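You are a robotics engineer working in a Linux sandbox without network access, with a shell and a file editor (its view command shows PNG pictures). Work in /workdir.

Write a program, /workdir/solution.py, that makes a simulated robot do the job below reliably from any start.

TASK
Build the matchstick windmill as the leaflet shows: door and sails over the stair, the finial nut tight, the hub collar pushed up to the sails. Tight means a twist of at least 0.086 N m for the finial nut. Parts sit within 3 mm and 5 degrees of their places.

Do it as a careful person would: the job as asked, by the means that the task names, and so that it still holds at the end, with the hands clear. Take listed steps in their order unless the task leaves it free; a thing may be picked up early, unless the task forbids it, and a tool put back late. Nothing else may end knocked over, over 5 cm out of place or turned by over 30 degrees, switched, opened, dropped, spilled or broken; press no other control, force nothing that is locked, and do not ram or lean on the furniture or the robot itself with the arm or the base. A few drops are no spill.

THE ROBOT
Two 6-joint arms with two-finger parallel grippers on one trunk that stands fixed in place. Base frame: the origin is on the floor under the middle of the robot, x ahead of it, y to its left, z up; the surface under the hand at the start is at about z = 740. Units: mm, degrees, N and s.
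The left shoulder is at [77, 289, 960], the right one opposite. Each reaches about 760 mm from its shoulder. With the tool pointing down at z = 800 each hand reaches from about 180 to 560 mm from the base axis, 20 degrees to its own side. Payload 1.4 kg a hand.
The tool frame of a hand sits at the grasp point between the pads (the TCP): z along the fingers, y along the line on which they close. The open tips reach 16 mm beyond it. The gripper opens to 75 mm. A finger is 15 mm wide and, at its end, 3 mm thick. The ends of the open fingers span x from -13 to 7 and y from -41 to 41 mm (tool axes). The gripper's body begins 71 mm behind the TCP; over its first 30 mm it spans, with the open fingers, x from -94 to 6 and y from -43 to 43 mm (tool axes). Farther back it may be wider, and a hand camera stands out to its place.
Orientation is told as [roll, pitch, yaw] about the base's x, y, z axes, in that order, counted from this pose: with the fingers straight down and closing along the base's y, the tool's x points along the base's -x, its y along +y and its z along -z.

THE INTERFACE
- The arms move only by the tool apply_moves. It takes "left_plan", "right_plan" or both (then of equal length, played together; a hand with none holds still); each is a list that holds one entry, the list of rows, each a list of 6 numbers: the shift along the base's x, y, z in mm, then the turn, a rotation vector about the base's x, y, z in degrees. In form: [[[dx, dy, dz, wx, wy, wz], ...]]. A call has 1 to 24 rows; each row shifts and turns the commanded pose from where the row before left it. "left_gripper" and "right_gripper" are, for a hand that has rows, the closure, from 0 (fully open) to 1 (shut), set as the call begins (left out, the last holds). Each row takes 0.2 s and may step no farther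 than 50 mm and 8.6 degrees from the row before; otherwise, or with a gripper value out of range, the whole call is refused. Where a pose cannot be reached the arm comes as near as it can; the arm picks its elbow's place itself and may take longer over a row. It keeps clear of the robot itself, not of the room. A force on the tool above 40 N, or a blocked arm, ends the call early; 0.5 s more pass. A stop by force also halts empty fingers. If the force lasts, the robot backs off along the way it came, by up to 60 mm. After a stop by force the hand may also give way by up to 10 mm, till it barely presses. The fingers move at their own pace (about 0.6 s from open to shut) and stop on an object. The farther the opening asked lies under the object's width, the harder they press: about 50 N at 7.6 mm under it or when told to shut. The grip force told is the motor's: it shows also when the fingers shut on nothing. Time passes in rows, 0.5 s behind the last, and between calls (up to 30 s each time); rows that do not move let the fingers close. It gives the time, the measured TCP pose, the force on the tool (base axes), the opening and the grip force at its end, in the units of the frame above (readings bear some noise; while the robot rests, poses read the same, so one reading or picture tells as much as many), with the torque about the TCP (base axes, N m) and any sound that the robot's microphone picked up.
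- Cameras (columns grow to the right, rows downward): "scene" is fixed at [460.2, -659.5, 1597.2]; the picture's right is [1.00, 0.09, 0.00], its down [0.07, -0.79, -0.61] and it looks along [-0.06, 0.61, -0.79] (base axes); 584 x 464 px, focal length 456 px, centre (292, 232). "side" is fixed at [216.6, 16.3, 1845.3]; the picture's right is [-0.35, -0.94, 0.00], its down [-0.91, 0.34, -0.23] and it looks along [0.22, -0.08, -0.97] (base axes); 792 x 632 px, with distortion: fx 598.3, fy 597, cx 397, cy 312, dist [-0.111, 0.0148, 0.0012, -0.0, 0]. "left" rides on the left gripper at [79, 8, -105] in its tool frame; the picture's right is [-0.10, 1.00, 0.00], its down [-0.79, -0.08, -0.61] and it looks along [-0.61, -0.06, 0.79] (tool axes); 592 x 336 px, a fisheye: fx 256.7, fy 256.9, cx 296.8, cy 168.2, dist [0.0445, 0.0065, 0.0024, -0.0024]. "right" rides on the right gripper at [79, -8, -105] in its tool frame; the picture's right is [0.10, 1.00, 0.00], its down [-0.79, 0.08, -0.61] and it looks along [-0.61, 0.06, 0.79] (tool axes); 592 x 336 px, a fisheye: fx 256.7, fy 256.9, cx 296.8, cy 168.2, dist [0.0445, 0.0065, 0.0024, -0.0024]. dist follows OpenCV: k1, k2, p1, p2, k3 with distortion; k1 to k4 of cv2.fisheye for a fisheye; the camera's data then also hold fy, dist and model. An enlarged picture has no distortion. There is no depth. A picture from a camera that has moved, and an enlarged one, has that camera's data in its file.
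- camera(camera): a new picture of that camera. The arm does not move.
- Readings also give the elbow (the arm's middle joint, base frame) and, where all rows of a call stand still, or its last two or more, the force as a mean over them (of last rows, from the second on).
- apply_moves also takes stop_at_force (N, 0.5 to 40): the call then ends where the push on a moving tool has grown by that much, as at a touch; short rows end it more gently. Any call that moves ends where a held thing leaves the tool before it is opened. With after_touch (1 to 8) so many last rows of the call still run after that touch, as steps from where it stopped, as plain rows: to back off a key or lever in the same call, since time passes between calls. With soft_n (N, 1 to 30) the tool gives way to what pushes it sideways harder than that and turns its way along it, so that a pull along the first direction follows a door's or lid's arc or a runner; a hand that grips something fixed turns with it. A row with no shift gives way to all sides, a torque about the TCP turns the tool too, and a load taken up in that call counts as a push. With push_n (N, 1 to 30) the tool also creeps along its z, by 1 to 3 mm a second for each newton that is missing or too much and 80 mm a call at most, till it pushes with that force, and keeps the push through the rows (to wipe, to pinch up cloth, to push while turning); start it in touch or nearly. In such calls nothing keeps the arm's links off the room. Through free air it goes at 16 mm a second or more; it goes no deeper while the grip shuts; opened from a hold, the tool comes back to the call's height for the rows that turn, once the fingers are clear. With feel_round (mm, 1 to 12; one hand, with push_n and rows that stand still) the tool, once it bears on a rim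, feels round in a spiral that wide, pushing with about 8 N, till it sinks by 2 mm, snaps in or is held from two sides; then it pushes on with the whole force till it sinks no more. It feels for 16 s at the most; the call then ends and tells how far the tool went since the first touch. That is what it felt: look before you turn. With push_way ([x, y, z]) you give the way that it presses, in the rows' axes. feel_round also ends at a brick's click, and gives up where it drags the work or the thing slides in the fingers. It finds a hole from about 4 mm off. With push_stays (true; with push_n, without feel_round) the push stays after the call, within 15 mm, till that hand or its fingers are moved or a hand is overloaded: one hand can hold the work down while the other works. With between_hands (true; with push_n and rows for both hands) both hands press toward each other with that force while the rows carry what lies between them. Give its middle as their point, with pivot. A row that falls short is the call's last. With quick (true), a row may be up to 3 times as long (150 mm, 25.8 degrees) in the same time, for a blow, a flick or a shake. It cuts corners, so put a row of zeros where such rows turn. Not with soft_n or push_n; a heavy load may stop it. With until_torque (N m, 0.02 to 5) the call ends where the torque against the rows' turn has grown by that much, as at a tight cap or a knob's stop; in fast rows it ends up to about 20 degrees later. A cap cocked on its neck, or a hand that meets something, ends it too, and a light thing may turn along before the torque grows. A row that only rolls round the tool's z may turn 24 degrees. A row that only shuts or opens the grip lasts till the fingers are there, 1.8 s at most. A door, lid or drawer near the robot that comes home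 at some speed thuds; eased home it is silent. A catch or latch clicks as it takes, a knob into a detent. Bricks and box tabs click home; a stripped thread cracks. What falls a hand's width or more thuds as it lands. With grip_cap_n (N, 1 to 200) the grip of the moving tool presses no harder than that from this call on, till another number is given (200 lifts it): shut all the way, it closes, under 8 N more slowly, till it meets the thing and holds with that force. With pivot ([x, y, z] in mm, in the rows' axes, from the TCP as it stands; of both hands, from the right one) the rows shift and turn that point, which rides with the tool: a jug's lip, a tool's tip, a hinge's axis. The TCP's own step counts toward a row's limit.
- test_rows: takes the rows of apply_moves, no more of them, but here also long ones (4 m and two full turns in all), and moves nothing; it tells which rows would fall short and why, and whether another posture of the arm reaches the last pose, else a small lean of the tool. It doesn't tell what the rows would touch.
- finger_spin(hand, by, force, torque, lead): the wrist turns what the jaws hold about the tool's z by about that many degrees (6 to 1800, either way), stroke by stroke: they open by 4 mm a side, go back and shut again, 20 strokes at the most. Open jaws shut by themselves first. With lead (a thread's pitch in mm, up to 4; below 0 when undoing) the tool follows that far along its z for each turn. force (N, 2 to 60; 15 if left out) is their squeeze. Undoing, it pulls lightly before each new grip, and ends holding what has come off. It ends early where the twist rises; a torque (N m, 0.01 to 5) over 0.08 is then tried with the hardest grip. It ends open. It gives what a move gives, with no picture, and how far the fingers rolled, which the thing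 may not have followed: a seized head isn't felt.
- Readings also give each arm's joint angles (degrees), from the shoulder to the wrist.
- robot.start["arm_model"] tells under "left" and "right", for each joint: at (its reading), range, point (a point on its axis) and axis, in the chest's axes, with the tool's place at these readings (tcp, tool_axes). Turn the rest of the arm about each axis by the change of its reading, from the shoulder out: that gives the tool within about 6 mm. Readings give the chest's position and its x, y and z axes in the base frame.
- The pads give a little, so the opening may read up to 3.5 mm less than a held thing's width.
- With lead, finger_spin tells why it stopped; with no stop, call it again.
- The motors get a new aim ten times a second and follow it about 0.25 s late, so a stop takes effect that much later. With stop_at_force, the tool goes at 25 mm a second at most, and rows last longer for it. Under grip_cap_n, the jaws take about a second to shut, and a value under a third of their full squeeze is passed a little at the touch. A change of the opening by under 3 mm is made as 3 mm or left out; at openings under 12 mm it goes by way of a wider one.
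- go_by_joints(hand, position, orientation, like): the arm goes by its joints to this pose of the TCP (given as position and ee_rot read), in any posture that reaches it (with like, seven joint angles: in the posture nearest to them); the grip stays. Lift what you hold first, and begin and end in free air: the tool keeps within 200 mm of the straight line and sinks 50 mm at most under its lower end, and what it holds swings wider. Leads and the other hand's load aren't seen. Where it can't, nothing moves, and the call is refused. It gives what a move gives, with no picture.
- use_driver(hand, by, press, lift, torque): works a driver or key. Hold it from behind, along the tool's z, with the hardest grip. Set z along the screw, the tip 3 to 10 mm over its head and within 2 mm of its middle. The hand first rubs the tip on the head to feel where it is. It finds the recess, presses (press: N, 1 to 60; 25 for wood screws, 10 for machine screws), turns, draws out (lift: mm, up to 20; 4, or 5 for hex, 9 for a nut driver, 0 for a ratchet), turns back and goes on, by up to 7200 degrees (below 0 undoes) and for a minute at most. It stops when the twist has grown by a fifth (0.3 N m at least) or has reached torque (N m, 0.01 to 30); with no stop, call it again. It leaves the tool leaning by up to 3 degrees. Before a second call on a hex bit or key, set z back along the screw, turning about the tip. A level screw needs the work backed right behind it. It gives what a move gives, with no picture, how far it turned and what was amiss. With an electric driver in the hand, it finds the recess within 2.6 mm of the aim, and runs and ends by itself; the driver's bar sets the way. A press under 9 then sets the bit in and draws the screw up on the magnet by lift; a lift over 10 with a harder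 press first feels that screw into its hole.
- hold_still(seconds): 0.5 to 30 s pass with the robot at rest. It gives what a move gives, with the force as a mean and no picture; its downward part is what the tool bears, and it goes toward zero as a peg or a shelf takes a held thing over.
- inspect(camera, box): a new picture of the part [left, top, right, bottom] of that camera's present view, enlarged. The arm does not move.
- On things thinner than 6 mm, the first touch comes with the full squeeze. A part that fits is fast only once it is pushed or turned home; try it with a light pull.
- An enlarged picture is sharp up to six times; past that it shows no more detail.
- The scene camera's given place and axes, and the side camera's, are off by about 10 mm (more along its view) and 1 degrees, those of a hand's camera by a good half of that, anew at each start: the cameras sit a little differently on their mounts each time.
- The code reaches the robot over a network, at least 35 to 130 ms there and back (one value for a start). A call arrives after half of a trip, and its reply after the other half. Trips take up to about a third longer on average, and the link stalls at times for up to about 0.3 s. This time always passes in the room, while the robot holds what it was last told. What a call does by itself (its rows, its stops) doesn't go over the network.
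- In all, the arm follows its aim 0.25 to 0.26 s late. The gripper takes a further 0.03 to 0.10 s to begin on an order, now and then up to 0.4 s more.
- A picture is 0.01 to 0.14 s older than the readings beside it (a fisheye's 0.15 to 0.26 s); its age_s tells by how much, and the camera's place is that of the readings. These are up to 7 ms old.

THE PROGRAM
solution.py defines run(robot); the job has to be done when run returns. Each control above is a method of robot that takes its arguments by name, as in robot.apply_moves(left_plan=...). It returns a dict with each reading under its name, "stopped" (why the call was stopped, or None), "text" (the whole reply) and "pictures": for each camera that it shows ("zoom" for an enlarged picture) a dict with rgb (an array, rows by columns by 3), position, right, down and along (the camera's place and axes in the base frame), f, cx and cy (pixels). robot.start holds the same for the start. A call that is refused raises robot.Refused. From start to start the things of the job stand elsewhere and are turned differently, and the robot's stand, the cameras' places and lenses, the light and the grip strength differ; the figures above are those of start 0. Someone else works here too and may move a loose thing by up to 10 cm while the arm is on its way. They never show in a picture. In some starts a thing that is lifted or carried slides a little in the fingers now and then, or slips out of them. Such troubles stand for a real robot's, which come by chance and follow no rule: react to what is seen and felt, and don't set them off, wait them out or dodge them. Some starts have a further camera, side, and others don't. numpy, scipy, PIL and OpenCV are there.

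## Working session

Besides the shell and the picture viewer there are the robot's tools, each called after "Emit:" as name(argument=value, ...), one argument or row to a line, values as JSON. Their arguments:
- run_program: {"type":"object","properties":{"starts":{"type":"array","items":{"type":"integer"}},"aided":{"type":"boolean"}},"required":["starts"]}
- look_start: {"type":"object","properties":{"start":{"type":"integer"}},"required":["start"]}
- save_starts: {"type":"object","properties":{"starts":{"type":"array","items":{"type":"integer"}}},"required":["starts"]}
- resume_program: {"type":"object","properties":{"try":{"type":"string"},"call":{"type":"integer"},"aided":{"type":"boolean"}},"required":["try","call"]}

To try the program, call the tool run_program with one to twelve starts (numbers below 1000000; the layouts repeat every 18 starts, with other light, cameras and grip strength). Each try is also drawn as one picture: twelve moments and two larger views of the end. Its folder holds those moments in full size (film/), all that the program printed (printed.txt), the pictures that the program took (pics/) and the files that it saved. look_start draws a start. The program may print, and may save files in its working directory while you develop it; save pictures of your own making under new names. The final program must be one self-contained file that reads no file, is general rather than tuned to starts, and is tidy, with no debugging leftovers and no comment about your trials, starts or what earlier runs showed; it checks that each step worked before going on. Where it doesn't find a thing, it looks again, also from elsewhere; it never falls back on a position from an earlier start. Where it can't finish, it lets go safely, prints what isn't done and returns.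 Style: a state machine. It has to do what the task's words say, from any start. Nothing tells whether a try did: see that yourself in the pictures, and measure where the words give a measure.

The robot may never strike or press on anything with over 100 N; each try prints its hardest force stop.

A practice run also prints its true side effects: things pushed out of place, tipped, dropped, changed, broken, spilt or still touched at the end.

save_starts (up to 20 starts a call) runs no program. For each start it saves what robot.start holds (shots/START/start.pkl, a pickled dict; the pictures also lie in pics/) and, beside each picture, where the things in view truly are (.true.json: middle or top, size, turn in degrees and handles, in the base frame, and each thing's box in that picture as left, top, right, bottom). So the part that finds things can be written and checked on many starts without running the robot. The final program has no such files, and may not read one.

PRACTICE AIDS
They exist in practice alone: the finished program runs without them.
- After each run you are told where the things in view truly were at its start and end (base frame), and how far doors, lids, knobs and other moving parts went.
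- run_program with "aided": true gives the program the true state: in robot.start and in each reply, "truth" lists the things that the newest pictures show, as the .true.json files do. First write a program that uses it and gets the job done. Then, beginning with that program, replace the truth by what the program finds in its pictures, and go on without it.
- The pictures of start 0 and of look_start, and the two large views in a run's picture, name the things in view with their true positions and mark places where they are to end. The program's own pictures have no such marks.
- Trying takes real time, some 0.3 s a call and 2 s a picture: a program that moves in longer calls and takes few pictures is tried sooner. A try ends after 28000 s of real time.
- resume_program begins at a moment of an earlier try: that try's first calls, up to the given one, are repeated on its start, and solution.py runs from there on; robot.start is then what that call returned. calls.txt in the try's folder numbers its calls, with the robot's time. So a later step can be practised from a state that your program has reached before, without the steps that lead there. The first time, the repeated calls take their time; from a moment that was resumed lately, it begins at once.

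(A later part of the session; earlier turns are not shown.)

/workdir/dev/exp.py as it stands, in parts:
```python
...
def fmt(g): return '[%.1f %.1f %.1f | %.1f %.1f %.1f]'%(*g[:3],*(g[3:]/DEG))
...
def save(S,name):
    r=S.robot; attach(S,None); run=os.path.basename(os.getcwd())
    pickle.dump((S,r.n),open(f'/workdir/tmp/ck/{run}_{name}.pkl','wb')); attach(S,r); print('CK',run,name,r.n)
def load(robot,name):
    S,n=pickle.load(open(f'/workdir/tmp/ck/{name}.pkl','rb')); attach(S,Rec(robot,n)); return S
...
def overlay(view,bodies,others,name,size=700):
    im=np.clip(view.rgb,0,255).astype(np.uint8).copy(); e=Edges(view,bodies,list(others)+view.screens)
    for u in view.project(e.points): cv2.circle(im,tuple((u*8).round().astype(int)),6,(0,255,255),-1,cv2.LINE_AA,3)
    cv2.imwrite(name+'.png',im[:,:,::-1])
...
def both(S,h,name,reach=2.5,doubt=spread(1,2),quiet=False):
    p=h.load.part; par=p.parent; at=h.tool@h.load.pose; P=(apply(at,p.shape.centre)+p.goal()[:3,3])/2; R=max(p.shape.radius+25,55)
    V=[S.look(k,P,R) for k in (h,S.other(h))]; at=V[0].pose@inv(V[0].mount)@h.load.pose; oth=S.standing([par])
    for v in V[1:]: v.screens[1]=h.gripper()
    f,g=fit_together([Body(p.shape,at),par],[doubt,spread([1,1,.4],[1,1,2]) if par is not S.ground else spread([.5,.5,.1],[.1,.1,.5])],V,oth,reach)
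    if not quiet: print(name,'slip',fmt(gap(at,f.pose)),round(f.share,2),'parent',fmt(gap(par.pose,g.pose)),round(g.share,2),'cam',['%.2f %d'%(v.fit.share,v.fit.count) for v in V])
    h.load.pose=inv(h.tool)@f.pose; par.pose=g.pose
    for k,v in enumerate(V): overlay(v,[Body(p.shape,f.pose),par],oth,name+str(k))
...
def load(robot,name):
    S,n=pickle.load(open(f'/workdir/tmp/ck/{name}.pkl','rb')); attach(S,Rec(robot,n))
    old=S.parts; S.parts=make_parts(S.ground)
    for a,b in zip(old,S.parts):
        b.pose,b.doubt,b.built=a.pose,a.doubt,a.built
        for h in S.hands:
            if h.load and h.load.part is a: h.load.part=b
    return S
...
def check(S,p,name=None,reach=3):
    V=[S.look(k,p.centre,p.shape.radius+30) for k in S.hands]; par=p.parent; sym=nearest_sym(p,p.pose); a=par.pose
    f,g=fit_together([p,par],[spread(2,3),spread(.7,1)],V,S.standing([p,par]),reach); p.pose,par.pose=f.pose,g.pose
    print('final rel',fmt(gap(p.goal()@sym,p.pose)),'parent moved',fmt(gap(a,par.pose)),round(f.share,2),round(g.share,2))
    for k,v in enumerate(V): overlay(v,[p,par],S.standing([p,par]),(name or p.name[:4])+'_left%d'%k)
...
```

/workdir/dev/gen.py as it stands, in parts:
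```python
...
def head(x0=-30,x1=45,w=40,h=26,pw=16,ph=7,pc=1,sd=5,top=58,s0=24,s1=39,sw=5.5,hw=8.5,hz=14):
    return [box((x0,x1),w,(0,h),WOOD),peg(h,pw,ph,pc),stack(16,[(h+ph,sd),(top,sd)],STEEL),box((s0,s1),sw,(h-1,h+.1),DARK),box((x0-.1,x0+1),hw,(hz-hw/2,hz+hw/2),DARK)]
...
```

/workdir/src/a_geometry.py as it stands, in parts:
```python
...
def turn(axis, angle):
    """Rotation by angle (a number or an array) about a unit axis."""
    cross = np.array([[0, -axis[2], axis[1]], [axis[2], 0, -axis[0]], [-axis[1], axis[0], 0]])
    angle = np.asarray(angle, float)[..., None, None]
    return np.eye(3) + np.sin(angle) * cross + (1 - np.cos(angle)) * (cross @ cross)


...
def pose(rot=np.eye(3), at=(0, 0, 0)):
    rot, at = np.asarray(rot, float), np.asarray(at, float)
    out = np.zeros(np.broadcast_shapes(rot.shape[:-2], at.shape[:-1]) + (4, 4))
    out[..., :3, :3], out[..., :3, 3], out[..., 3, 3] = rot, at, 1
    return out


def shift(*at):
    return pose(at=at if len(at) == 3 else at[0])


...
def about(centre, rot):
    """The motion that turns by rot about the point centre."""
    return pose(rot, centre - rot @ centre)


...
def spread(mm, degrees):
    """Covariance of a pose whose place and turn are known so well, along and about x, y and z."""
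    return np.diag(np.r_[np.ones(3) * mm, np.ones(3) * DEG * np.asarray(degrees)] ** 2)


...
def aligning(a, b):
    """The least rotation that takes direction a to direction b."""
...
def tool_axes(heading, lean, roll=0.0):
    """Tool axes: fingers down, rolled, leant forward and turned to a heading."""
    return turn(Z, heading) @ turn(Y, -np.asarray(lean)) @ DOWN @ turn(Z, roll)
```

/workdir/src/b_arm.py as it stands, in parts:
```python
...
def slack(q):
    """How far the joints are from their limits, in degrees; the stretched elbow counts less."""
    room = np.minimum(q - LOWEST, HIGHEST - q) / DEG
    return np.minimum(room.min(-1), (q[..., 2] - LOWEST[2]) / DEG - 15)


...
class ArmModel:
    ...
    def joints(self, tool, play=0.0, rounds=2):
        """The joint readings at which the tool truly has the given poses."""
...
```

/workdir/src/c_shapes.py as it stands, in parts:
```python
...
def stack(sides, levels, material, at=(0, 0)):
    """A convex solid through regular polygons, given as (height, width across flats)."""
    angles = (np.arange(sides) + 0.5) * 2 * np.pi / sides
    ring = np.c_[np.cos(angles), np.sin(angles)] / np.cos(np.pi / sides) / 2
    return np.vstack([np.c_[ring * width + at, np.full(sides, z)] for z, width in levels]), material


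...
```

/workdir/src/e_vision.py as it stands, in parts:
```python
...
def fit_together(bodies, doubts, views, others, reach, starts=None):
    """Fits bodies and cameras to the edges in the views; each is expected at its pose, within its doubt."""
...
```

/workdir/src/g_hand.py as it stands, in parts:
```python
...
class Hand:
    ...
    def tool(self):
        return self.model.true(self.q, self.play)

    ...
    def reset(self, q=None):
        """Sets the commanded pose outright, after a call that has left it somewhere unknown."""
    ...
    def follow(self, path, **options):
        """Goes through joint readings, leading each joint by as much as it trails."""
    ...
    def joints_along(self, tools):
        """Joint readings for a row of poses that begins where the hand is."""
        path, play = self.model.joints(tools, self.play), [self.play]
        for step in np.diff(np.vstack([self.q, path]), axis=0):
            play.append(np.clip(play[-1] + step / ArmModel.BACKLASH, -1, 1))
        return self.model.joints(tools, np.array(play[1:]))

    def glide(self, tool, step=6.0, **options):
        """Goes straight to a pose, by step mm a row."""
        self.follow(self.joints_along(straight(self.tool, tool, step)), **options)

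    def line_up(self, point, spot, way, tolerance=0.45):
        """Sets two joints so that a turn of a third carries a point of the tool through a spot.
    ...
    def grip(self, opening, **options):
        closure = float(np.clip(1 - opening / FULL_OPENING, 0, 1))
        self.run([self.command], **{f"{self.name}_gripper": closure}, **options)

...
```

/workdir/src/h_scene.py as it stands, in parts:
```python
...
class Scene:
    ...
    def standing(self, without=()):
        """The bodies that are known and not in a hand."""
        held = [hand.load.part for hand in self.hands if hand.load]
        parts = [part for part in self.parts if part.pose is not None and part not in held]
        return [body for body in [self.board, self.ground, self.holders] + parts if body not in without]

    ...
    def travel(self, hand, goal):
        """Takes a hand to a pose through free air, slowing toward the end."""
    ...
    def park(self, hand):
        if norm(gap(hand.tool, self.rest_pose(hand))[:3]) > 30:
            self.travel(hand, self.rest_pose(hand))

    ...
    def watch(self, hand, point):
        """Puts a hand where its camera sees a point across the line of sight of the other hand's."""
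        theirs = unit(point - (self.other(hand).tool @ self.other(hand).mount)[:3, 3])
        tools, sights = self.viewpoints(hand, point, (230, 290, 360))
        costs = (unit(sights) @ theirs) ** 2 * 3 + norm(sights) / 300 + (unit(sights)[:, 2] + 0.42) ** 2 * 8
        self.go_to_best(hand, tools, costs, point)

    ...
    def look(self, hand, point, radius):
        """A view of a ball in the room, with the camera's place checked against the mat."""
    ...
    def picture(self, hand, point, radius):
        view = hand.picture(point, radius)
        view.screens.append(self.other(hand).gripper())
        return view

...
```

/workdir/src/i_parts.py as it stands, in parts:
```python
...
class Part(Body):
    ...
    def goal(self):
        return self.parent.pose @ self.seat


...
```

Emit:
resume_program(
  try="027_start0",
  call=344,
)

```text
start 0: the program ran to its end; ended at 541 s after 25 calls; force stops 0; side effects: mill finial is still touched; picture: runs/028_start0/film.png
truly, at the start (base frame, mm): door tier middle [522.0, 294.0, 772.0], turned -36.0 degrees; wide tier middle [306.0, 31.0, 768.0], turned -115.0 degrees; mill gallery middle [343.0, 188.0, 766.0], turned 92.0 degrees; medium tier middle [562.0, 138.0, 772.0], turned -32.0 degrees; narrow tier middle [513.0, 434.0, 772.0], turned -128.0 degrees; door stair middle [599.0, 263.0, 758.0], turned -99.0 degrees; mill head middle [529.0, -172.0, 781.0], turned -40.0 degrees; mill roof middle [594.0, -401.0, 759.0], turned 0.0 degrees; tail vane middle [543.0, -335.0, 778.0], turned -90.0 degrees; wind shaft middle [401.0, -110.0, 760.0], turned -90.0 degrees; sail arm middle [493.0, -302.0, 764.0], turned -94.0 degrees; sail arm middle [374.0, -245.0, 818.0],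 turned 178.0 degrees; hub collar middle [374.0, -340.0, 763.0], turned -90.0 degrees; finial nut middle [557.0, -95.0, 761.0], turned -7.0 degrees; rubbing cork middle [319.0, -532.0, 771.0], turned -90.0 degrees; burnisher middle [389.0, -532.0, 779.0], turned -90.0 degrees
truly, at the end (base frame, mm): door tier middle [499.0, 31.0, 784.0], turned -89.0 degrees; wide tier middle [498.0, 31.0, 814.0], turned 2.0 degrees; mill gallery middle [498.0, 31.0, 838.0], turned 1.0 degrees; medium tier middle [498.0, 31.0, 862.0], turned 1.0 degrees; narrow tier middle [499.0, 31.0, 892.0], turned -179.0 degrees; door stair middle [450.0, 31.0, 770.0], turned -91.0 degrees; mill head middle [506.0, 32.0, 931.0], turned -88.0 degrees; mill roof middle [499.0, 32.0, 939.0], turned 92.0 degrees; tail vane middle [544.0, -335.0, 778.0], turned -90.0 degrees; wind shaft middle [401.0, -110.0, 760.0], turned -90.0 degrees; sail arm middle [493.0, -302.0, 764.0], turned -94.0 degrees; sail arm middle [374.0, -245.0, 818.0], turned 174.0 degrees; hub collar middle [374.0, -340.0, 763.0], turned -90.0 degrees; finial nut middle [497.0, 33.0, 981.0], turned 158.0 degrees; mill ground middle [489.0, 30.0, 763.0], turned -90.0 degrees; windmill kit board middle [474.0, 30.0, 759.0], turned -90.0 degrees
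final rel [0.1 0.1 -0.0 | -0.0 0.2 -0.2] parent moved [-0.0 0.1 -0.1 | -0.0 -0.4 -0.0] 0.99 0.89
[(np.float64(0.81), 180), (np.float64(0.79), 180), (np.float64(0.25), 210), (np.float64(0.24), 150), (np.float64(0.24), 300), (np.float64(0.23), 330)]
[[  -0.     -0.01    1.    553.83]
 [  -0.     -1.     -0.01 -114.29]
 [   1.     -0.      0.    760.88]]
== finial nut right 17.8 23.8 True lean 90 [11.48 88.28 11.39 73.77 59.26 16.5 ] [ 50.54  33.22 114.96 -57.87 137.9    3.39]
fini_pre [0.5 -0.8 -0.0 | -0.0 -0.0 0.7] 0.9 55 cam 0.78 53
miss [2.7 -2.3 4.1 | 0.1 -0.6 -0.0]
fini_lifted slip [0.8 2.1 -0.8 | -0.0 -0.4 -0.4] 0.84 48 cam 0.76 74 open 15.9
CK 028_start0 nut 367
nut_h slip [-0.0 0.7 0.4 | -0.1 -0.2 0.1] 0.73 parent [0.1 -0.5 0.2 | 0.0 0.2 -0.0] 0.84 cam ['0.00 0', '0.75 140']
[(-120, -161), (-100, -150), (-80, -136), (-60, -119), (-40, -97), (-20, 16), (0, 34), (20, 29), (40, 28), (60, 30), (80, 24), (100, 2), (120, -114)]
```

```bash
cd /workdir; cat > solution.py <<'E'
import sys; sys.path.insert(0,'/workdir/dev')
from exp import *
@guarded
def run(robot):
    S=load(robot,'028_start0_nut'); h=S.hands[1]; p=S.parts[8]; head=p.parent
    c=p.goal()[:3,3]; S.travel(h,about(c,turn(Z,60*DEG))@h.tool)
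    def upright(up,yaw=0):
        at=h.tool@h.load.pose; return pose(turn(Z,yaw*DEG)@aligning(at[:3,2],head.pose[:3,2])@at[:3,:3],p.goal()[:3,3]+up*Z)
    def state(tag):
        a=h.tool@h.load.pose; rest0=head.pose; both(S,h,'nut'+tag,quiet=True); b=h.tool@h.load.pose; g=p.goal()
        print(tag,a[:3,3]-g[:3,3],'seen',b[:3,3]-g[:3,3],'tilt',b[:2,2]/DEG,'head',fmt(gap(rest0,head.pose)),h.force,h.reply['right_moment'])
    for up in (15,12,9,6,3):
        h.glide(upright(up)@inv(h.load.pose),3); state('%d'%up)
    up=(h.tool@h.load.pose)[2,3]-p.goal()[2,3]-1.5
    for k in range(2):
        T=upright(up)@inv(h.load.pose); c=p.goal()[:3,3]
        h.follow(h.joints_along(np.array([about(c,turn(Z,-a*DEG))@T for a in range(4,37,4)]))); state('t%d'%k)
    save(S,'nut_on')
    h.grip(34); h.run([h.command]*3); p.pose=h.tool@h.load.pose; h.load=None; h.glide(h.tool@shift(0,0,-25)); check(S,p)
E
```

```text
(no output)
```

Emit:
resume_program(
  try="028_start0",
  call=367,
)

```text
start 0: the program ran to its end; ended at 567 s after 27 calls; force stops 0; side effects: none; picture: runs/029_start0/film.png
truly, at the start (base frame, mm): door tier middle [522.0, 294.0, 772.0], turned -36.0 degrees; wide tier middle [306.0, 31.0, 768.0], turned -115.0 degrees; mill gallery middle [343.0, 188.0, 766.0], turned 92.0 degrees; medium tier middle [562.0, 138.0, 772.0], turned -32.0 degrees; narrow tier middle [513.0, 434.0, 772.0], turned -128.0 degrees; door stair middle [599.0, 263.0, 758.0], turned -99.0 degrees; mill head middle [529.0, -172.0, 781.0], turned -40.0 degrees; mill roof middle [594.0, -401.0, 759.0], turned 0.0 degrees; tail vane middle [543.0, -335.0, 778.0], turned -90.0 degrees; wind shaft middle [401.0, -110.0, 760.0], turned -90.0 degrees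; sail arm middle [493.0, -302.0, 764.0], turned -94.0 degrees; sail arm middle [374.0, -245.0, 818.0], turned 178.0 degrees; hub collar middle [374.0, -340.0, 763.0], turned -90.0 degrees; finial nut middle [557.0, -95.0, 761.0], turned -7.0 degrees; rubbing cork middle [319.0, -532.0, 771.0], turned -90.0 degrees; burnisher middle [389.0, -532.0, 779.0], turned -90.0 degrees
truly, at the end (base frame, mm): door tier middle [499.0, 30.0, 784.0], turned -89.0 degrees; wide tier middle [499.0, 31.0, 814.0], turned 2.0 degrees; mill gallery middle [499.0, 31.0, 838.0], turned 1.0 degrees; medium tier middle [499.0, 31.0, 862.0], turned 1.0 degrees; narrow tier middle [499.0, 31.0, 892.0], turned -178.0 degrees; door stair middle [450.0, 31.0, 770.0], turned -91.0 degrees; mill head middle [506.0, 32.0, 931.0], turned -89.0 degrees; mill roof middle [499.0, 32.0, 939.0], turned 92.0 degrees; tail vane middle [544.0, -335.0, 778.0], turned -90.0 degrees; wind shaft middle [401.0, -110.0, 760.0], turned -90.0 degrees; sail arm middle [493.0, -302.0, 764.0], turned -94.0 degrees; sail arm middle [374.0, -245.0, 818.0], turned 177.0 degrees; hub collar middle [374.0, -340.0, 763.0], turned -90.0 degrees; finial nut middle [618.0, 101.0, 760.0], turned -127.0 degrees; mill ground middle [489.0, 30.0, 763.0], turned -90.0 degrees; windmill kit board middle [474.0, 30.0, 759.0], turned -90.0 degrees
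15 [-2.01 -0.88  9.82] seen [-3.01 -0.58 10.15] tilt [ 0.62 -0.16] head [0.2 -0.1 0.2 | 0.0 0.1 -0.2] [-3.  -1.1  1.9] [-0.06, 0.02, 0.0]
12 [-2.48 -0.74  9.89] seen [-2.57 -0.15 10.2 ] tilt [ 0.68 -0.27] head [0.1 -0.1 0.1 | 0.0 0.2 -0.0] [-3.9 -0.7  0.1] [0.03, -0.02, -0.02]
9 [-1.93 -0.49 10.04] seen [-1.87 -0.42 10.06] tilt [ 0.15 -0.27] head [0.6 0.4 0.1 | -0.0 0.3 0.0] [-4.8 -0.9  0.8] [0.08, 0.0, -0.04]
6 [-1.62 -0.49 10.01] seen [-1.68 -0.46 10.  ] tilt [-0.14 -0.22] head [0.9 0.3 0.1 | -0.3 0.9 0.1] [-4.3 -1.1  1.2] [0.03, -0.03, -0.05]
3 [-1.27 -0.23 10.14] seen [-1.43 -0.18 10.06] tilt [ 0.   -0.37] head [1.3 0.5 0.2 | -0.4 0.8 0.1] [-3.7 -1.3  0.3] [-0.01, -0.1, -0.04]
t0 [ 0.84  5.68 10.04] seen [ 1.31  5.32 10.5 ] tilt [ 2.26 -1.07] head [-1.7 -1.6 -0.0 | 0.6 -1.0 -0.5] [-2.9 -2.3  1.1] [-0.04, -0.05, 0.05]
t1 [ 1.87  3.25 10.68] seen [ 2.17  3.06 10.46] tilt [ 1.39 -0.82] head [-1.3 -0.6 0.0 | 0.2 -0.6 0.4] [-0.9 -3.2  0.8] [-0.02, -0.05, 0.08]
CK 029_start0 nut_on 389
  <390 apply_moves> heard: thud
final rel [2.1 -0.1 10.7 | 1.1 1.0 4.6] parent moved [-0.0 0.3 -0.1 | -0.4 -0.6 -0.1] 0.05 0.89
```

```bash
cd /workdir; cat >> dev/exp.py <<'E'
def nut_upright(h,p,up,yaw=0):
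    at=h.tool@h.load.pose; return pose(turn(Z,yaw*DEG)@aligning(at[:3,2],p.parent.pose[:3,2])@at[:3,:3],p.goal()[:3,3]+up*Z)
def nut_state(S,h,tag):
    p=h.load.part; head=p.parent
    a=h.tool@h.load.pose; rest0=head.pose; both(S,h,'nut'+tag,4,quiet=True); b=h.tool@h.load.pose; g=p.goal()
    print(tag,a[:3,3]-(rest0@p.seat)[:3,3],'seen',b[:3,3]-g[:3,3],'tilt',b[:2,2]/DEG,'head',fmt(gap(rest0,head.pose)),h.force); head.pose=rest0
E
cat > solution.py <<'E'
import sys; sys.path.insert(0,'/workdir/dev')
from exp import *
@guarded
def run(robot):
    S=load(robot,'028_start0_nut'); h=S.hands[1]; p=S.parts[8]; head=p.parent
    c=p.goal()[:3,3]; S.travel(h,about(c,turn(Z,60*DEG))@h.tool)
    for k in range(4):
        h.glide(nut_upright(h,p,18)@inv(h.load.pose),3); both(S,h,'nut_h',quiet=True); g=p.goal()[:3,3]
        j,rate,rest=h.line_up(h.load.pose[:3,3],g+10*Z,-Z); a=(h.tool@h.load.pose)[:3,3]-g
        c=rest.copy(); c[j]=h.q[j]+rate*(a[2]-4)+np.sign(rate)*FRICTION[j]*1.3
        h.run(list(np.linspace(rest,c,5))+[c]); print('J',j+1,a); nut_state(S,h,'p%d'%k)
        if (h.tool@h.load.pose)[2,3]-g[2]<9.2: break
    save(S,'nut_pecked')
    up=(h.tool@h.load.pose)[2,3]-p.goal()[2,3]-2
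    for k in range(3):
        T=nut_upright(h,p,up)@inv(h.load.pose); c=p.goal()[:3,3]
        h.follow(h.joints_along(np.array([about(c,turn(Z,-a*DEG))@T for a in range(3,25,3)]))); nut_state(S,h,'t%d'%k)
    save(S,'nut_on')
    h.grip(34); h.run([h.command]*3); p.pose=h.tool@h.load.pose; h.load=None; h.glide(h.tool@shift(0,0,-25)); check(S,p); save(S,'nut_left')
E
```

```text
(no output)
```

Emit:
resume_program(
  try="028_start0",
  call=367,
)

```text
start 0: the program ran to its end; ended at 578 s after 32 calls; force stops 0; side effects: none; picture: runs/030_start0/film.png
truly, at the start (base frame, mm): door tier middle [522.0, 294.0, 772.0], turned -36.0 degrees; wide tier middle [306.0, 31.0, 768.0], turned -115.0 degrees; mill gallery middle [343.0, 188.0, 766.0], turned 92.0 degrees; medium tier middle [562.0, 138.0, 772.0], turned -32.0 degrees; narrow tier middle [513.0, 434.0, 772.0], turned -128.0 degrees; door stair middle [599.0, 263.0, 758.0], turned -99.0 degrees; mill head middle [529.0, -172.0, 781.0], turned -40.0 degrees; mill roof middle [594.0, -401.0, 759.0], turned 0.0 degrees; tail vane middle [543.0, -335.0, 778.0], turned -90.0 degrees; wind shaft middle [401.0, -110.0, 760.0], turned -90.0 degrees; sail arm middle [493.0, -302.0, 764.0], turned -94.0 degrees; sail arm middle [374.0, -245.0, 818.0], turned 178.0 degrees; hub collar middle [374.0, -340.0, 763.0], turned -90.0 degrees; finial nut middle [557.0, -95.0, 761.0], turned -7.0 degrees; rubbing cork middle [319.0, -532.0, 771.0], turned -90.0 degrees; burnisher middle [389.0, -532.0, 779.0], turned -90.0 degrees
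truly, at the end (base frame, mm): door tier middle [498.0, 31.0, 784.0], turned -90.0 degrees; wide tier middle [498.0, 31.0, 814.0], turned 0.0 degrees; mill gallery middle [498.0, 31.0, 838.0], turned -1.0 degrees; medium tier middle [498.0, 31.0, 862.0], turned -4.0 degrees; narrow tier middle [498.0, 31.0, 892.0], turned 173.0 degrees; door stair middle [451.0, 31.0, 770.0], turned -91.0 degrees; mill head middle [505.0, 30.0, 931.0], turned -99.0 degrees; mill roof middle [498.0, 31.0, 939.0], turned 81.0 degrees; tail vane middle [544.0, -335.0, 778.0], turned -90.0 degrees; wind shaft middle [401.0, -110.0, 760.0], turned -90.0 degrees; sail arm middle [493.0, -302.0, 764.0], turned -94.0 degrees; sail arm middle [374.0, -245.0, 818.0], turned 172.0 degrees; hub collar middle [374.0, -340.0, 763.0], turned -90.0 degrees; finial nut middle [498.0, 31.0, 968.0], turned 145.0 degrees; mill ground middle [489.0, 30.0, 763.0], turned -90.0 degrees; windmill kit board middle [474.0, 30.0, 759.0], turned -90.0 degrees
J 2 [-0.24  0.41 12.32]
p0 [0.52 0.7  9.13] seen [-0.43  0.7   9.85] tilt [ 0.59 -0.33] head [0.2 0.1 -0.0 | -0.1 0.5 -0.1] [-2.4 -0.9  3.2]
J 2 [-0.24  0.23 16.22]
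p1 [ 0.18 -0.15  6.03] seen [-0.22 -0.42  5.97] tilt [1.22 0.51] head [0.1 0.3 0.0 | -0.3 0.7 -0.4] [0.4 1.  3.1]
CK 030_start0 nut_pecked 385
t0 [-2.25  0.54  5.18] seen [-0.38  0.25  5.98] tilt [ 0.31 -0.65] head [-1.1 -0.2 -0.0 | -0.0 -0.3 -7.9] [ 2.7  2.5 -1.2]
t1 [-0.26  0.63  7.06] seen [ 0.85 -0.55  6.43] tilt [ 0.45 -0.34] head [-0.7 0.8 0.0 | -0.2 -0.2 -2.5] [-2.9 -3.6  1.3]
t2 [-0.35  0.21  6.81] seen [0.2  0.57 6.07] tilt [0.3  0.35] head [-0.4 -0.3 0.1 | 0.0 -0.2 -0.3] [-1.  -3.6  1.3]
CK 030_start0 nut_on 394
final rel [-0.1 -1.0 5.5 | 0.2 0.7 2.8] parent moved [-0.2 -0.2 0.0 | 0.0 -0.4 -0.1] 0.72 0.26
CK 030_start0 nut_left 399
```

```bash
cd /workdir
cat >> dev/exp.py <<'E'
def nut_tool(c,heading,lean):
    R=tool_axes(heading,lean); fwd=np.stack([np.cos(heading),np.sin(heading),0*heading],-1)
    return pose(R,c+2*fwd+(3+6*np.sin(lean))*Z-16*R[...,2])
def stroke_range(h,c,lean):
    H=np.radians(np.arange(-170,171,5.)); q=h.model.joints(nut_tool(c,H,lean+0*H[0]),rounds=0); ok=(slack(q)>8)&(q[:,2]>60*DEG)
    runs=[r for r in np.split(np.arange(len(H)),np.flatnonzero(np.diff(ok))+1) if ok[r[0]]]
    if not runs: return None
    r=max(runs,key=len); return H[r[0]],H[r[-1]]
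E
cat > solution.py <<'E'
import sys; sys.path.insert(0,'/workdir/dev')
from exp import *
@guarded
def run(robot):
    S=load(robot,'030_start0_nut_left'); p=S.parts[8]; head=p.parent; S.robot.quiet=False
    for q in (head,S.parts[7]): q.pose=about(head.pose[:3,3],turn(Z,-10*DEG))@q.pose
    check(S,p); c=p.pose[:3,3]
    for h in S.hands: print(h.name,[(l,np.round(np.array(stroke_range(h,c,l*DEG) or (0,0))/DEG).tolist()) for l in (20,30,35,40,45,50,60)])
    h,o=S.hands; lean=40*DEG; lo,hi=stroke_range(h,c,lean); S.park(o)
    S.travel(h,nut_tool(c,hi,lean)@shift(0,0,-30)); h.grip(36); S.watch(o,c); h.glide(nut_tool(c,hi,lean)); save(S,'strokes')
    for k in range(30):
        a=gap(nut_tool(c,hi,lean),h.tool); h.grip(0,grip_cap_n=12); h.run([h.command]*2); w=h.opening; m0=h.reply['left_moment'][2]
        try: h.follow(h.joints_along(nut_tool(c,np.arange(hi,lo,-4*DEG)[1:],lean)),until_torque=0.1); stop=0
        except Trouble as e: stop=1
        print(k,'start',a[:3].round(1),'end',gap(nut_tool(c,lo,lean),h.tool)[:3].round(1),w,m0,h.reply['left_moment'][2],((h.command-h.q)/DEG)[4:].round(1),end=' ')
        if stop: h.reset()
        h.grip(36)
        if stop or k%4==3:
            v=S.look(o,c,50); f,g=fit_together([p,head],[spread(2,1),spread(1,2)],[v],S.standing([p,head]),3); p.pose,head.pose=f.pose,g.pose; c=p.pose[:3,3]; print('up %.1f'%(c[2]-p.goal()[2,3]),round(f.share,2),end=''); overlay(v,[p,head],S.standing([p,head]),'s%d'%k)
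        print()
        if stop: break
        h.follow(h.joints_along(nut_tool(c,np.linspace(lo,hi,14)[1:],lean)))
    save(S,'tight')
E
```

```text
(no output)
```

Emit:
resume_program(
  try="030_start0",
  call=399,
)

```text
start 0: the program ran to its end; ended at 969 s after 137 calls; force stops 0; side effects: none; picture: runs/031_start0/film.png
truly, at the start (base frame, mm): door tier middle [522.0, 294.0, 772.0], turned -36.0 degrees; wide tier middle [306.0, 31.0, 768.0], turned -115.0 degrees; mill gallery middle [343.0, 188.0, 766.0], turned 92.0 degrees; medium tier middle [562.0, 138.0, 772.0], turned -32.0 degrees; narrow tier middle [513.0, 434.0, 772.0], turned -128.0 degrees; door stair middle [599.0, 263.0, 758.0], turned -99.0 degrees; mill head middle [529.0, -172.0, 781.0], turned -40.0 degrees; mill roof middle [594.0, -401.0, 759.0], turned 0.0 degrees; tail vane middle [543.0, -335.0, 778.0], turned -90.0 degrees; wind shaft middle [401.0, -110.0, 760.0], turned -90.0 degrees; sail arm middle [493.0, -302.0, 764.0], turned -94.0 degrees; sail arm middle [374.0, -245.0, 818.0], turned 178.0 degrees; hub collar middle [374.0, -340.0, 763.0], turned -90.0 degrees; finial nut middle [557.0, -95.0, 761.0], turned -7.0 degrees; rubbing cork middle [319.0, -532.0, 771.0], turned -90.0 degrees; burnisher middle [389.0, -532.0, 779.0], turned -90.0 degrees
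truly, at the end (base frame, mm): door tier middle [499.0, 30.0, 784.0], turned -93.0 degrees; wide tier middle [499.0, 30.0, 814.0], turned -6.0 degrees; mill gallery middle [499.0, 30.0, 838.0], turned -8.0 degrees; medium tier middle [499.0, 30.0, 862.0], turned -11.0 degrees; narrow tier middle [499.0, 30.0, 892.0], turned 167.0 degrees; door stair middle [451.0, 31.0, 770.0], turned -91.0 degrees; mill head middle [506.0, 28.0, 931.0], turned -106.0 degrees; mill roof middle [499.0, 30.0, 939.0], turned 73.0 degrees; tail vane middle [544.0, -335.0, 778.0], turned -90.0 degrees; wind shaft middle [401.0, -110.0, 760.0], turned -90.0 degrees; sail arm middle [493.0, -302.0, 764.0], turned -94.0 degrees; sail arm middle [374.0, -245.0, 818.0], turned 172.0 degrees; hub collar middle [374.0, -340.0, 763.0], turned -90.0 degrees; finial nut middle [499.0, 30.0, 962.0], turned -158.0 degrees; mill ground middle [489.0, 30.0, 763.0], turned -90.0 degrees; windmill kit board middle [474.0, 30.0, 759.0], turned -90.0 degrees
final rel [-0.1 -0.2 6.0 | 0.3 0.8 -2.2] parent moved [-0.2 -0.3 -0.0 | -0.1 0.0 -0.0] 0.68 0.93
left [(20, [0.0, 0.0]), (30, [-55.0, -10.0]), (35, [-70.0, 10.0]), (40, [-80.0, 20.0]), (45, [-85.0, 25.0]), (50, [-90.0, 25.0]), (60, [-95.0, 30.0])]
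right [(20, [0.0, 0.0]), (30, [0.0, 0.0]), (35, [0.0, 0.0]), (40, [15.0, 60.0]), (45, [0.0, 75.0]), (50, [-10.0, 80.0]), (60, [-15.0, 90.0])]
CK 031_start0 strokes 408
0 start [ 1.9 -0.1  0.6] end [ 0.5  0.2 -4.6] 17.2 -0.01 0.04 [-1.4 -1.8] 
1 start [ 2.3 -4.2  0.2] end [-0.  -0.4 -0.6] 16.9 -0.04 0.1 [-0.9 -1.1] 
2 start [ 2.8 -4.6  0.2] end [ 0.3 -1.5  0.3] 16.4 -0.05 0.04 [-0.9 -1.2] 
3 start [ 1.8 -2.8  0. ] end [ 0.9  0.1 -1.3] 16.1 0.02 0.07 [-1.2 -2. ] up 4.6 0.55
4 start [ 2.2 -3.4  0.4] end [ 0.8 -1.1  0.6] 16.1 0.0 0.07 [-1.2 -2. ] 
5 start [ 2.  -3.8  0.9] end [ 0.5 -0.8  0.2] 16.4 -0.05 0.08 [-1.2 -2. ] 
6 start [ 2.8 -2.8  1.6] end [ 0.6 -1.2  0.6] 16.1 -0.05 0.07 [-1.1 -1.5] 
7 start [-1.3  1.3 -0.4] end [ 0.6 -1.   0.7] 16.4 -0.02 0.07 [-1.2 -1.9] up 3.6 0.6
8 start [ 1.7 -2.   0.1] end [ 0.9 -0.5  0.1] 16.4 -0.01 0.08 [-1.1 -1.8] 
9 start [ 1.5 -1.9 -0.2] end [ 1.1 -0.2  0.1] 16.4 -0.03 0.07 [-1.  -1.1] 
10 start [ 1.2 -1.7  1.7] end [ 0.3 -0.4  0.2] 16.4 -0.03 0.04 [-1.3 -1.9] 
11 start [ 1.4 -1.3  0.7] end [ 0.3  0.3 -0.6] 16.4 0.0 0.08 [-1.3 -1.4] up 2.6 0.74
12 start [ 0.4 -1.8  1.7] end [1.2 0.9 0.8] 16.1 0.01 0.08 [-1.8 -1.9] 
13 start [-3.2  3.3 -0.1] end [ 0.7  1.2 -0.4] 16.4 0.0 0.06 [-1.6 -1.7] 
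14 start [ 1.4 -2.6  0.6] end [-0.7  1.4 -1. ] 16.4 -0.05 0.07 [-1.8 -1.4] 
15 start [ 0.9 -1.4  0.6] end [-0.1  1.2 -0.1] 16.1 -0.02 0.05 [-1.5 -1. ] up 1.5 0.73
16 start [ 0.  -1.6  0.2] end [ 0.1  1.8 -0.5] 16.4 -0.05 0.11 [-1.9 -1.9] 
17 start [ 0.7 -1.9  0. ] end [-0.3  0.1  0.3] 16.4 -0.05 0.07 [-1.7 -1.4] 
18 start [ 1.  -2.1  0.1] end [-0.   0.7 -0.8] 16.4 -0.01 0.08 [-2.1 -1.9] 
19 start [ 0.4 -1.1  0.4] end [1.2 0.4 0.7] 16.1 -0.04 0.03 [-1.8 -1.5] up 0.4 0.76
20 start [ 0.1 -2.7  0.6] end [-0.6  1.3 -0.1] 16.1 -0.02 0.07 [-2.  -1.3] 
21 start [ 1.  -2.6  1.4] end [-0.6 -0.1  0.7] 16.1 0.0 0.08 [-2.4 -2.2] 
22 start [ 0.8 -2.6  0.7] end [-0.4  0.7  0.8] 16.1 -0.04 0.1 [-2.2 -1.8] 
  <533 apply_moves> stopped in row 8 (left hand): the torque grew by the amount asked; the commanded pose is now the measured one
23 start [ 1.8 -2.5  1.1] end [-6.3 -9.8  0.9] 16.1 -0.02 0.01 [0. 0.] up -0.3 0.77
CK 031_start0 tight 536
```

```bash
cd /workdir
cat > solution.py <<'E'
import sys; sys.path.insert(0,'/workdir/dev')
from exp import *
@guarded
def run(robot):
    S=load(robot,'031_start0_tight'); p=S.parts[8]; head=p.parent; h,o=S.hands; c=p.pose[:3,3]; lean=40*DEG
    def tr():
        S.picture(o,c,50); T={t['name']:t for t in S.robot.last['truth']}
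        return 'nut-head %.0f head %.0f'%((T['finial nut']['yaw']-T['mill head']['yaw']+180)%360-180,T['mill head']['yaw'])
    print(tr())
    for cap,tq in ((12,.1),(12,.1),(12,.15),(25,.15),(25,.2),(25,.3),(50,.4),(50,.6)):
        H=np.arctan2(h.tool[1,2],h.tool[0,2]); h.follow(h.joints_along(nut_tool(c,np.linspace(H,15*DEG,10)[1:],lean)))
        h.grip(0,grip_cap_n=cap); h.run([h.command]*2); f=h.reply['left_grasp_force']
        try: h.follow(h.joints_along(nut_tool(c,np.radians(np.arange(13,-75,-2.)),lean)),until_torque=tq); stop=0
        except Trouble as e: stop=1
        print(cap,tq,f,'stop',stop,'turned %.0f'%(15-np.arctan2(h.tool[1,2],h.tool[0,2])/DEG),h.reply['left_moment'],tr())
        if stop: h.reset()
        h.grip(36)
E
```

```text
(no output)
```

Emit:
resume_program(
  try="031_start0",
  call=536,
  aided=true,
)

```text
start 0: the program ran to its end; ended at 1106 s after 59 calls; force stops 0; side effects: none; picture: runs/032_start0/film.png
truly, at the start (base frame, mm): door tier middle [522.0, 294.0, 772.0], turned -36.0 degrees; wide tier middle [306.0, 31.0, 768.0], turned -115.0 degrees; mill gallery middle [343.0, 188.0, 766.0], turned 92.0 degrees; medium tier middle [562.0, 138.0, 772.0], turned -32.0 degrees; narrow tier middle [513.0, 434.0, 772.0], turned -128.0 degrees; door stair middle [599.0, 263.0, 758.0], turned -99.0 degrees; mill head middle [529.0, -172.0, 781.0], turned -40.0 degrees; mill roof middle [594.0, -401.0, 759.0], turned 0.0 degrees; tail vane middle [543.0, -335.0, 778.0], turned -90.0 degrees; wind shaft middle [401.0, -110.0, 760.0], turned -90.0 degrees; sail arm middle [493.0, -302.0, 764.0], turned -94.0 degrees; sail arm middle [374.0, -245.0, 818.0], turned 178.0 degrees; hub collar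 middle [374.0, -340.0, 763.0], turned -90.0 degrees; finial nut middle [557.0, -95.0, 761.0], turned -7.0 degrees; rubbing cork middle [319.0, -532.0, 771.0], turned -90.0 degrees; burnisher middle [389.0, -532.0, 779.0], turned -90.0 degrees
truly, at the end (base frame, mm): door tier middle [499.0, 30.0, 784.0], turned -88.0 degrees; wide tier middle [499.0, 30.0, 814.0], turned 4.0 degrees; mill gallery middle [499.0, 30.0, 838.0], turned 7.0 degrees; medium tier middle [499.0, 30.0, 862.0], turned 9.0 degrees; narrow tier middle [499.0, 30.0, 892.0], turned -168.0 degrees; door stair middle [451.0, 31.0, 770.0], turned -91.0 degrees; mill head middle [506.0, 32.0, 931.0], turned -76.0 degrees; mill roof middle [499.0, 30.0, 939.0], turned 102.0 degrees; tail vane middle [544.0, -335.0, 778.0], turned -90.0 degrees; wind shaft middle [401.0, -110.0, 760.0], turned -90.0 degrees; sail arm middle [493.0, -302.0, 764.0], turned -94.0 degrees; sail arm middle [374.0, -245.0, 818.0], turned 173.0 degrees; hub collar middle [374.0, -340.0, 763.0], turned -90.0 degrees; finial nut middle [499.0, 30.0, 962.0], turned -167.0 degrees; mill ground middle [489.0, 30.0, 763.0], turned -90.0 degrees; windmill kit board middle [474.0, 30.0, 759.0], turned -90.0 degrees
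nut-head -52 head -106
  <541 apply_moves> stopped in row 13 (left hand): the torque grew by the amount asked; the commanded pose is now the measured one
12 0.1 9.8 stop 1 turned 25 [0.0, 0.01, 0.01] nut-head -53 head -113
  <548 apply_moves> stopped in row 13 (left hand): the torque grew by the amount asked; the commanded pose is now the measured one
12 0.1 8.4 stop 1 turned 25 [-0.03, -0.04, 0.04] nut-head -53 head -113
  <556 apply_moves> stopped in row 3 (left hand): the held thing left the tool; the commanded pose is now the measured one
12 0.15 9.1 stop 1 turned 55 [0.02, -0.01, 0.03] nut-head -56 head -95
  <563 apply_moves> stopped in row 18 (left hand): the torque grew by the amount asked; the commanded pose is now the measured one
25 0.15 20.8 stop 1 turned 36 [-0.03, -0.05, 0.11] nut-head -58 head -117
  <570 apply_moves> stopped in row 23 (left hand): the torque grew by the amount asked; the commanded pose is now the measured one
25 0.2 22.5 stop 1 turned 45 [0.03, 0.04, 0.12] nut-head -62 head -121
  <578 apply_moves> stopped in row 20 (left hand): the held thing left the tool; the commanded pose is now the measured one
25 0.3 22.1 stop 1 turned 89 [0.0, 0.01, -0.01] nut-head -65 head -92
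50 0.4 50.5 stop 0 turned 87 [0.02, -0.07, 0.34] nut-head -84 head -126
50 0.6 49.7 stop 0 turned 87 [0.01, -0.06, 0.46] nut-head -91 head -129
```

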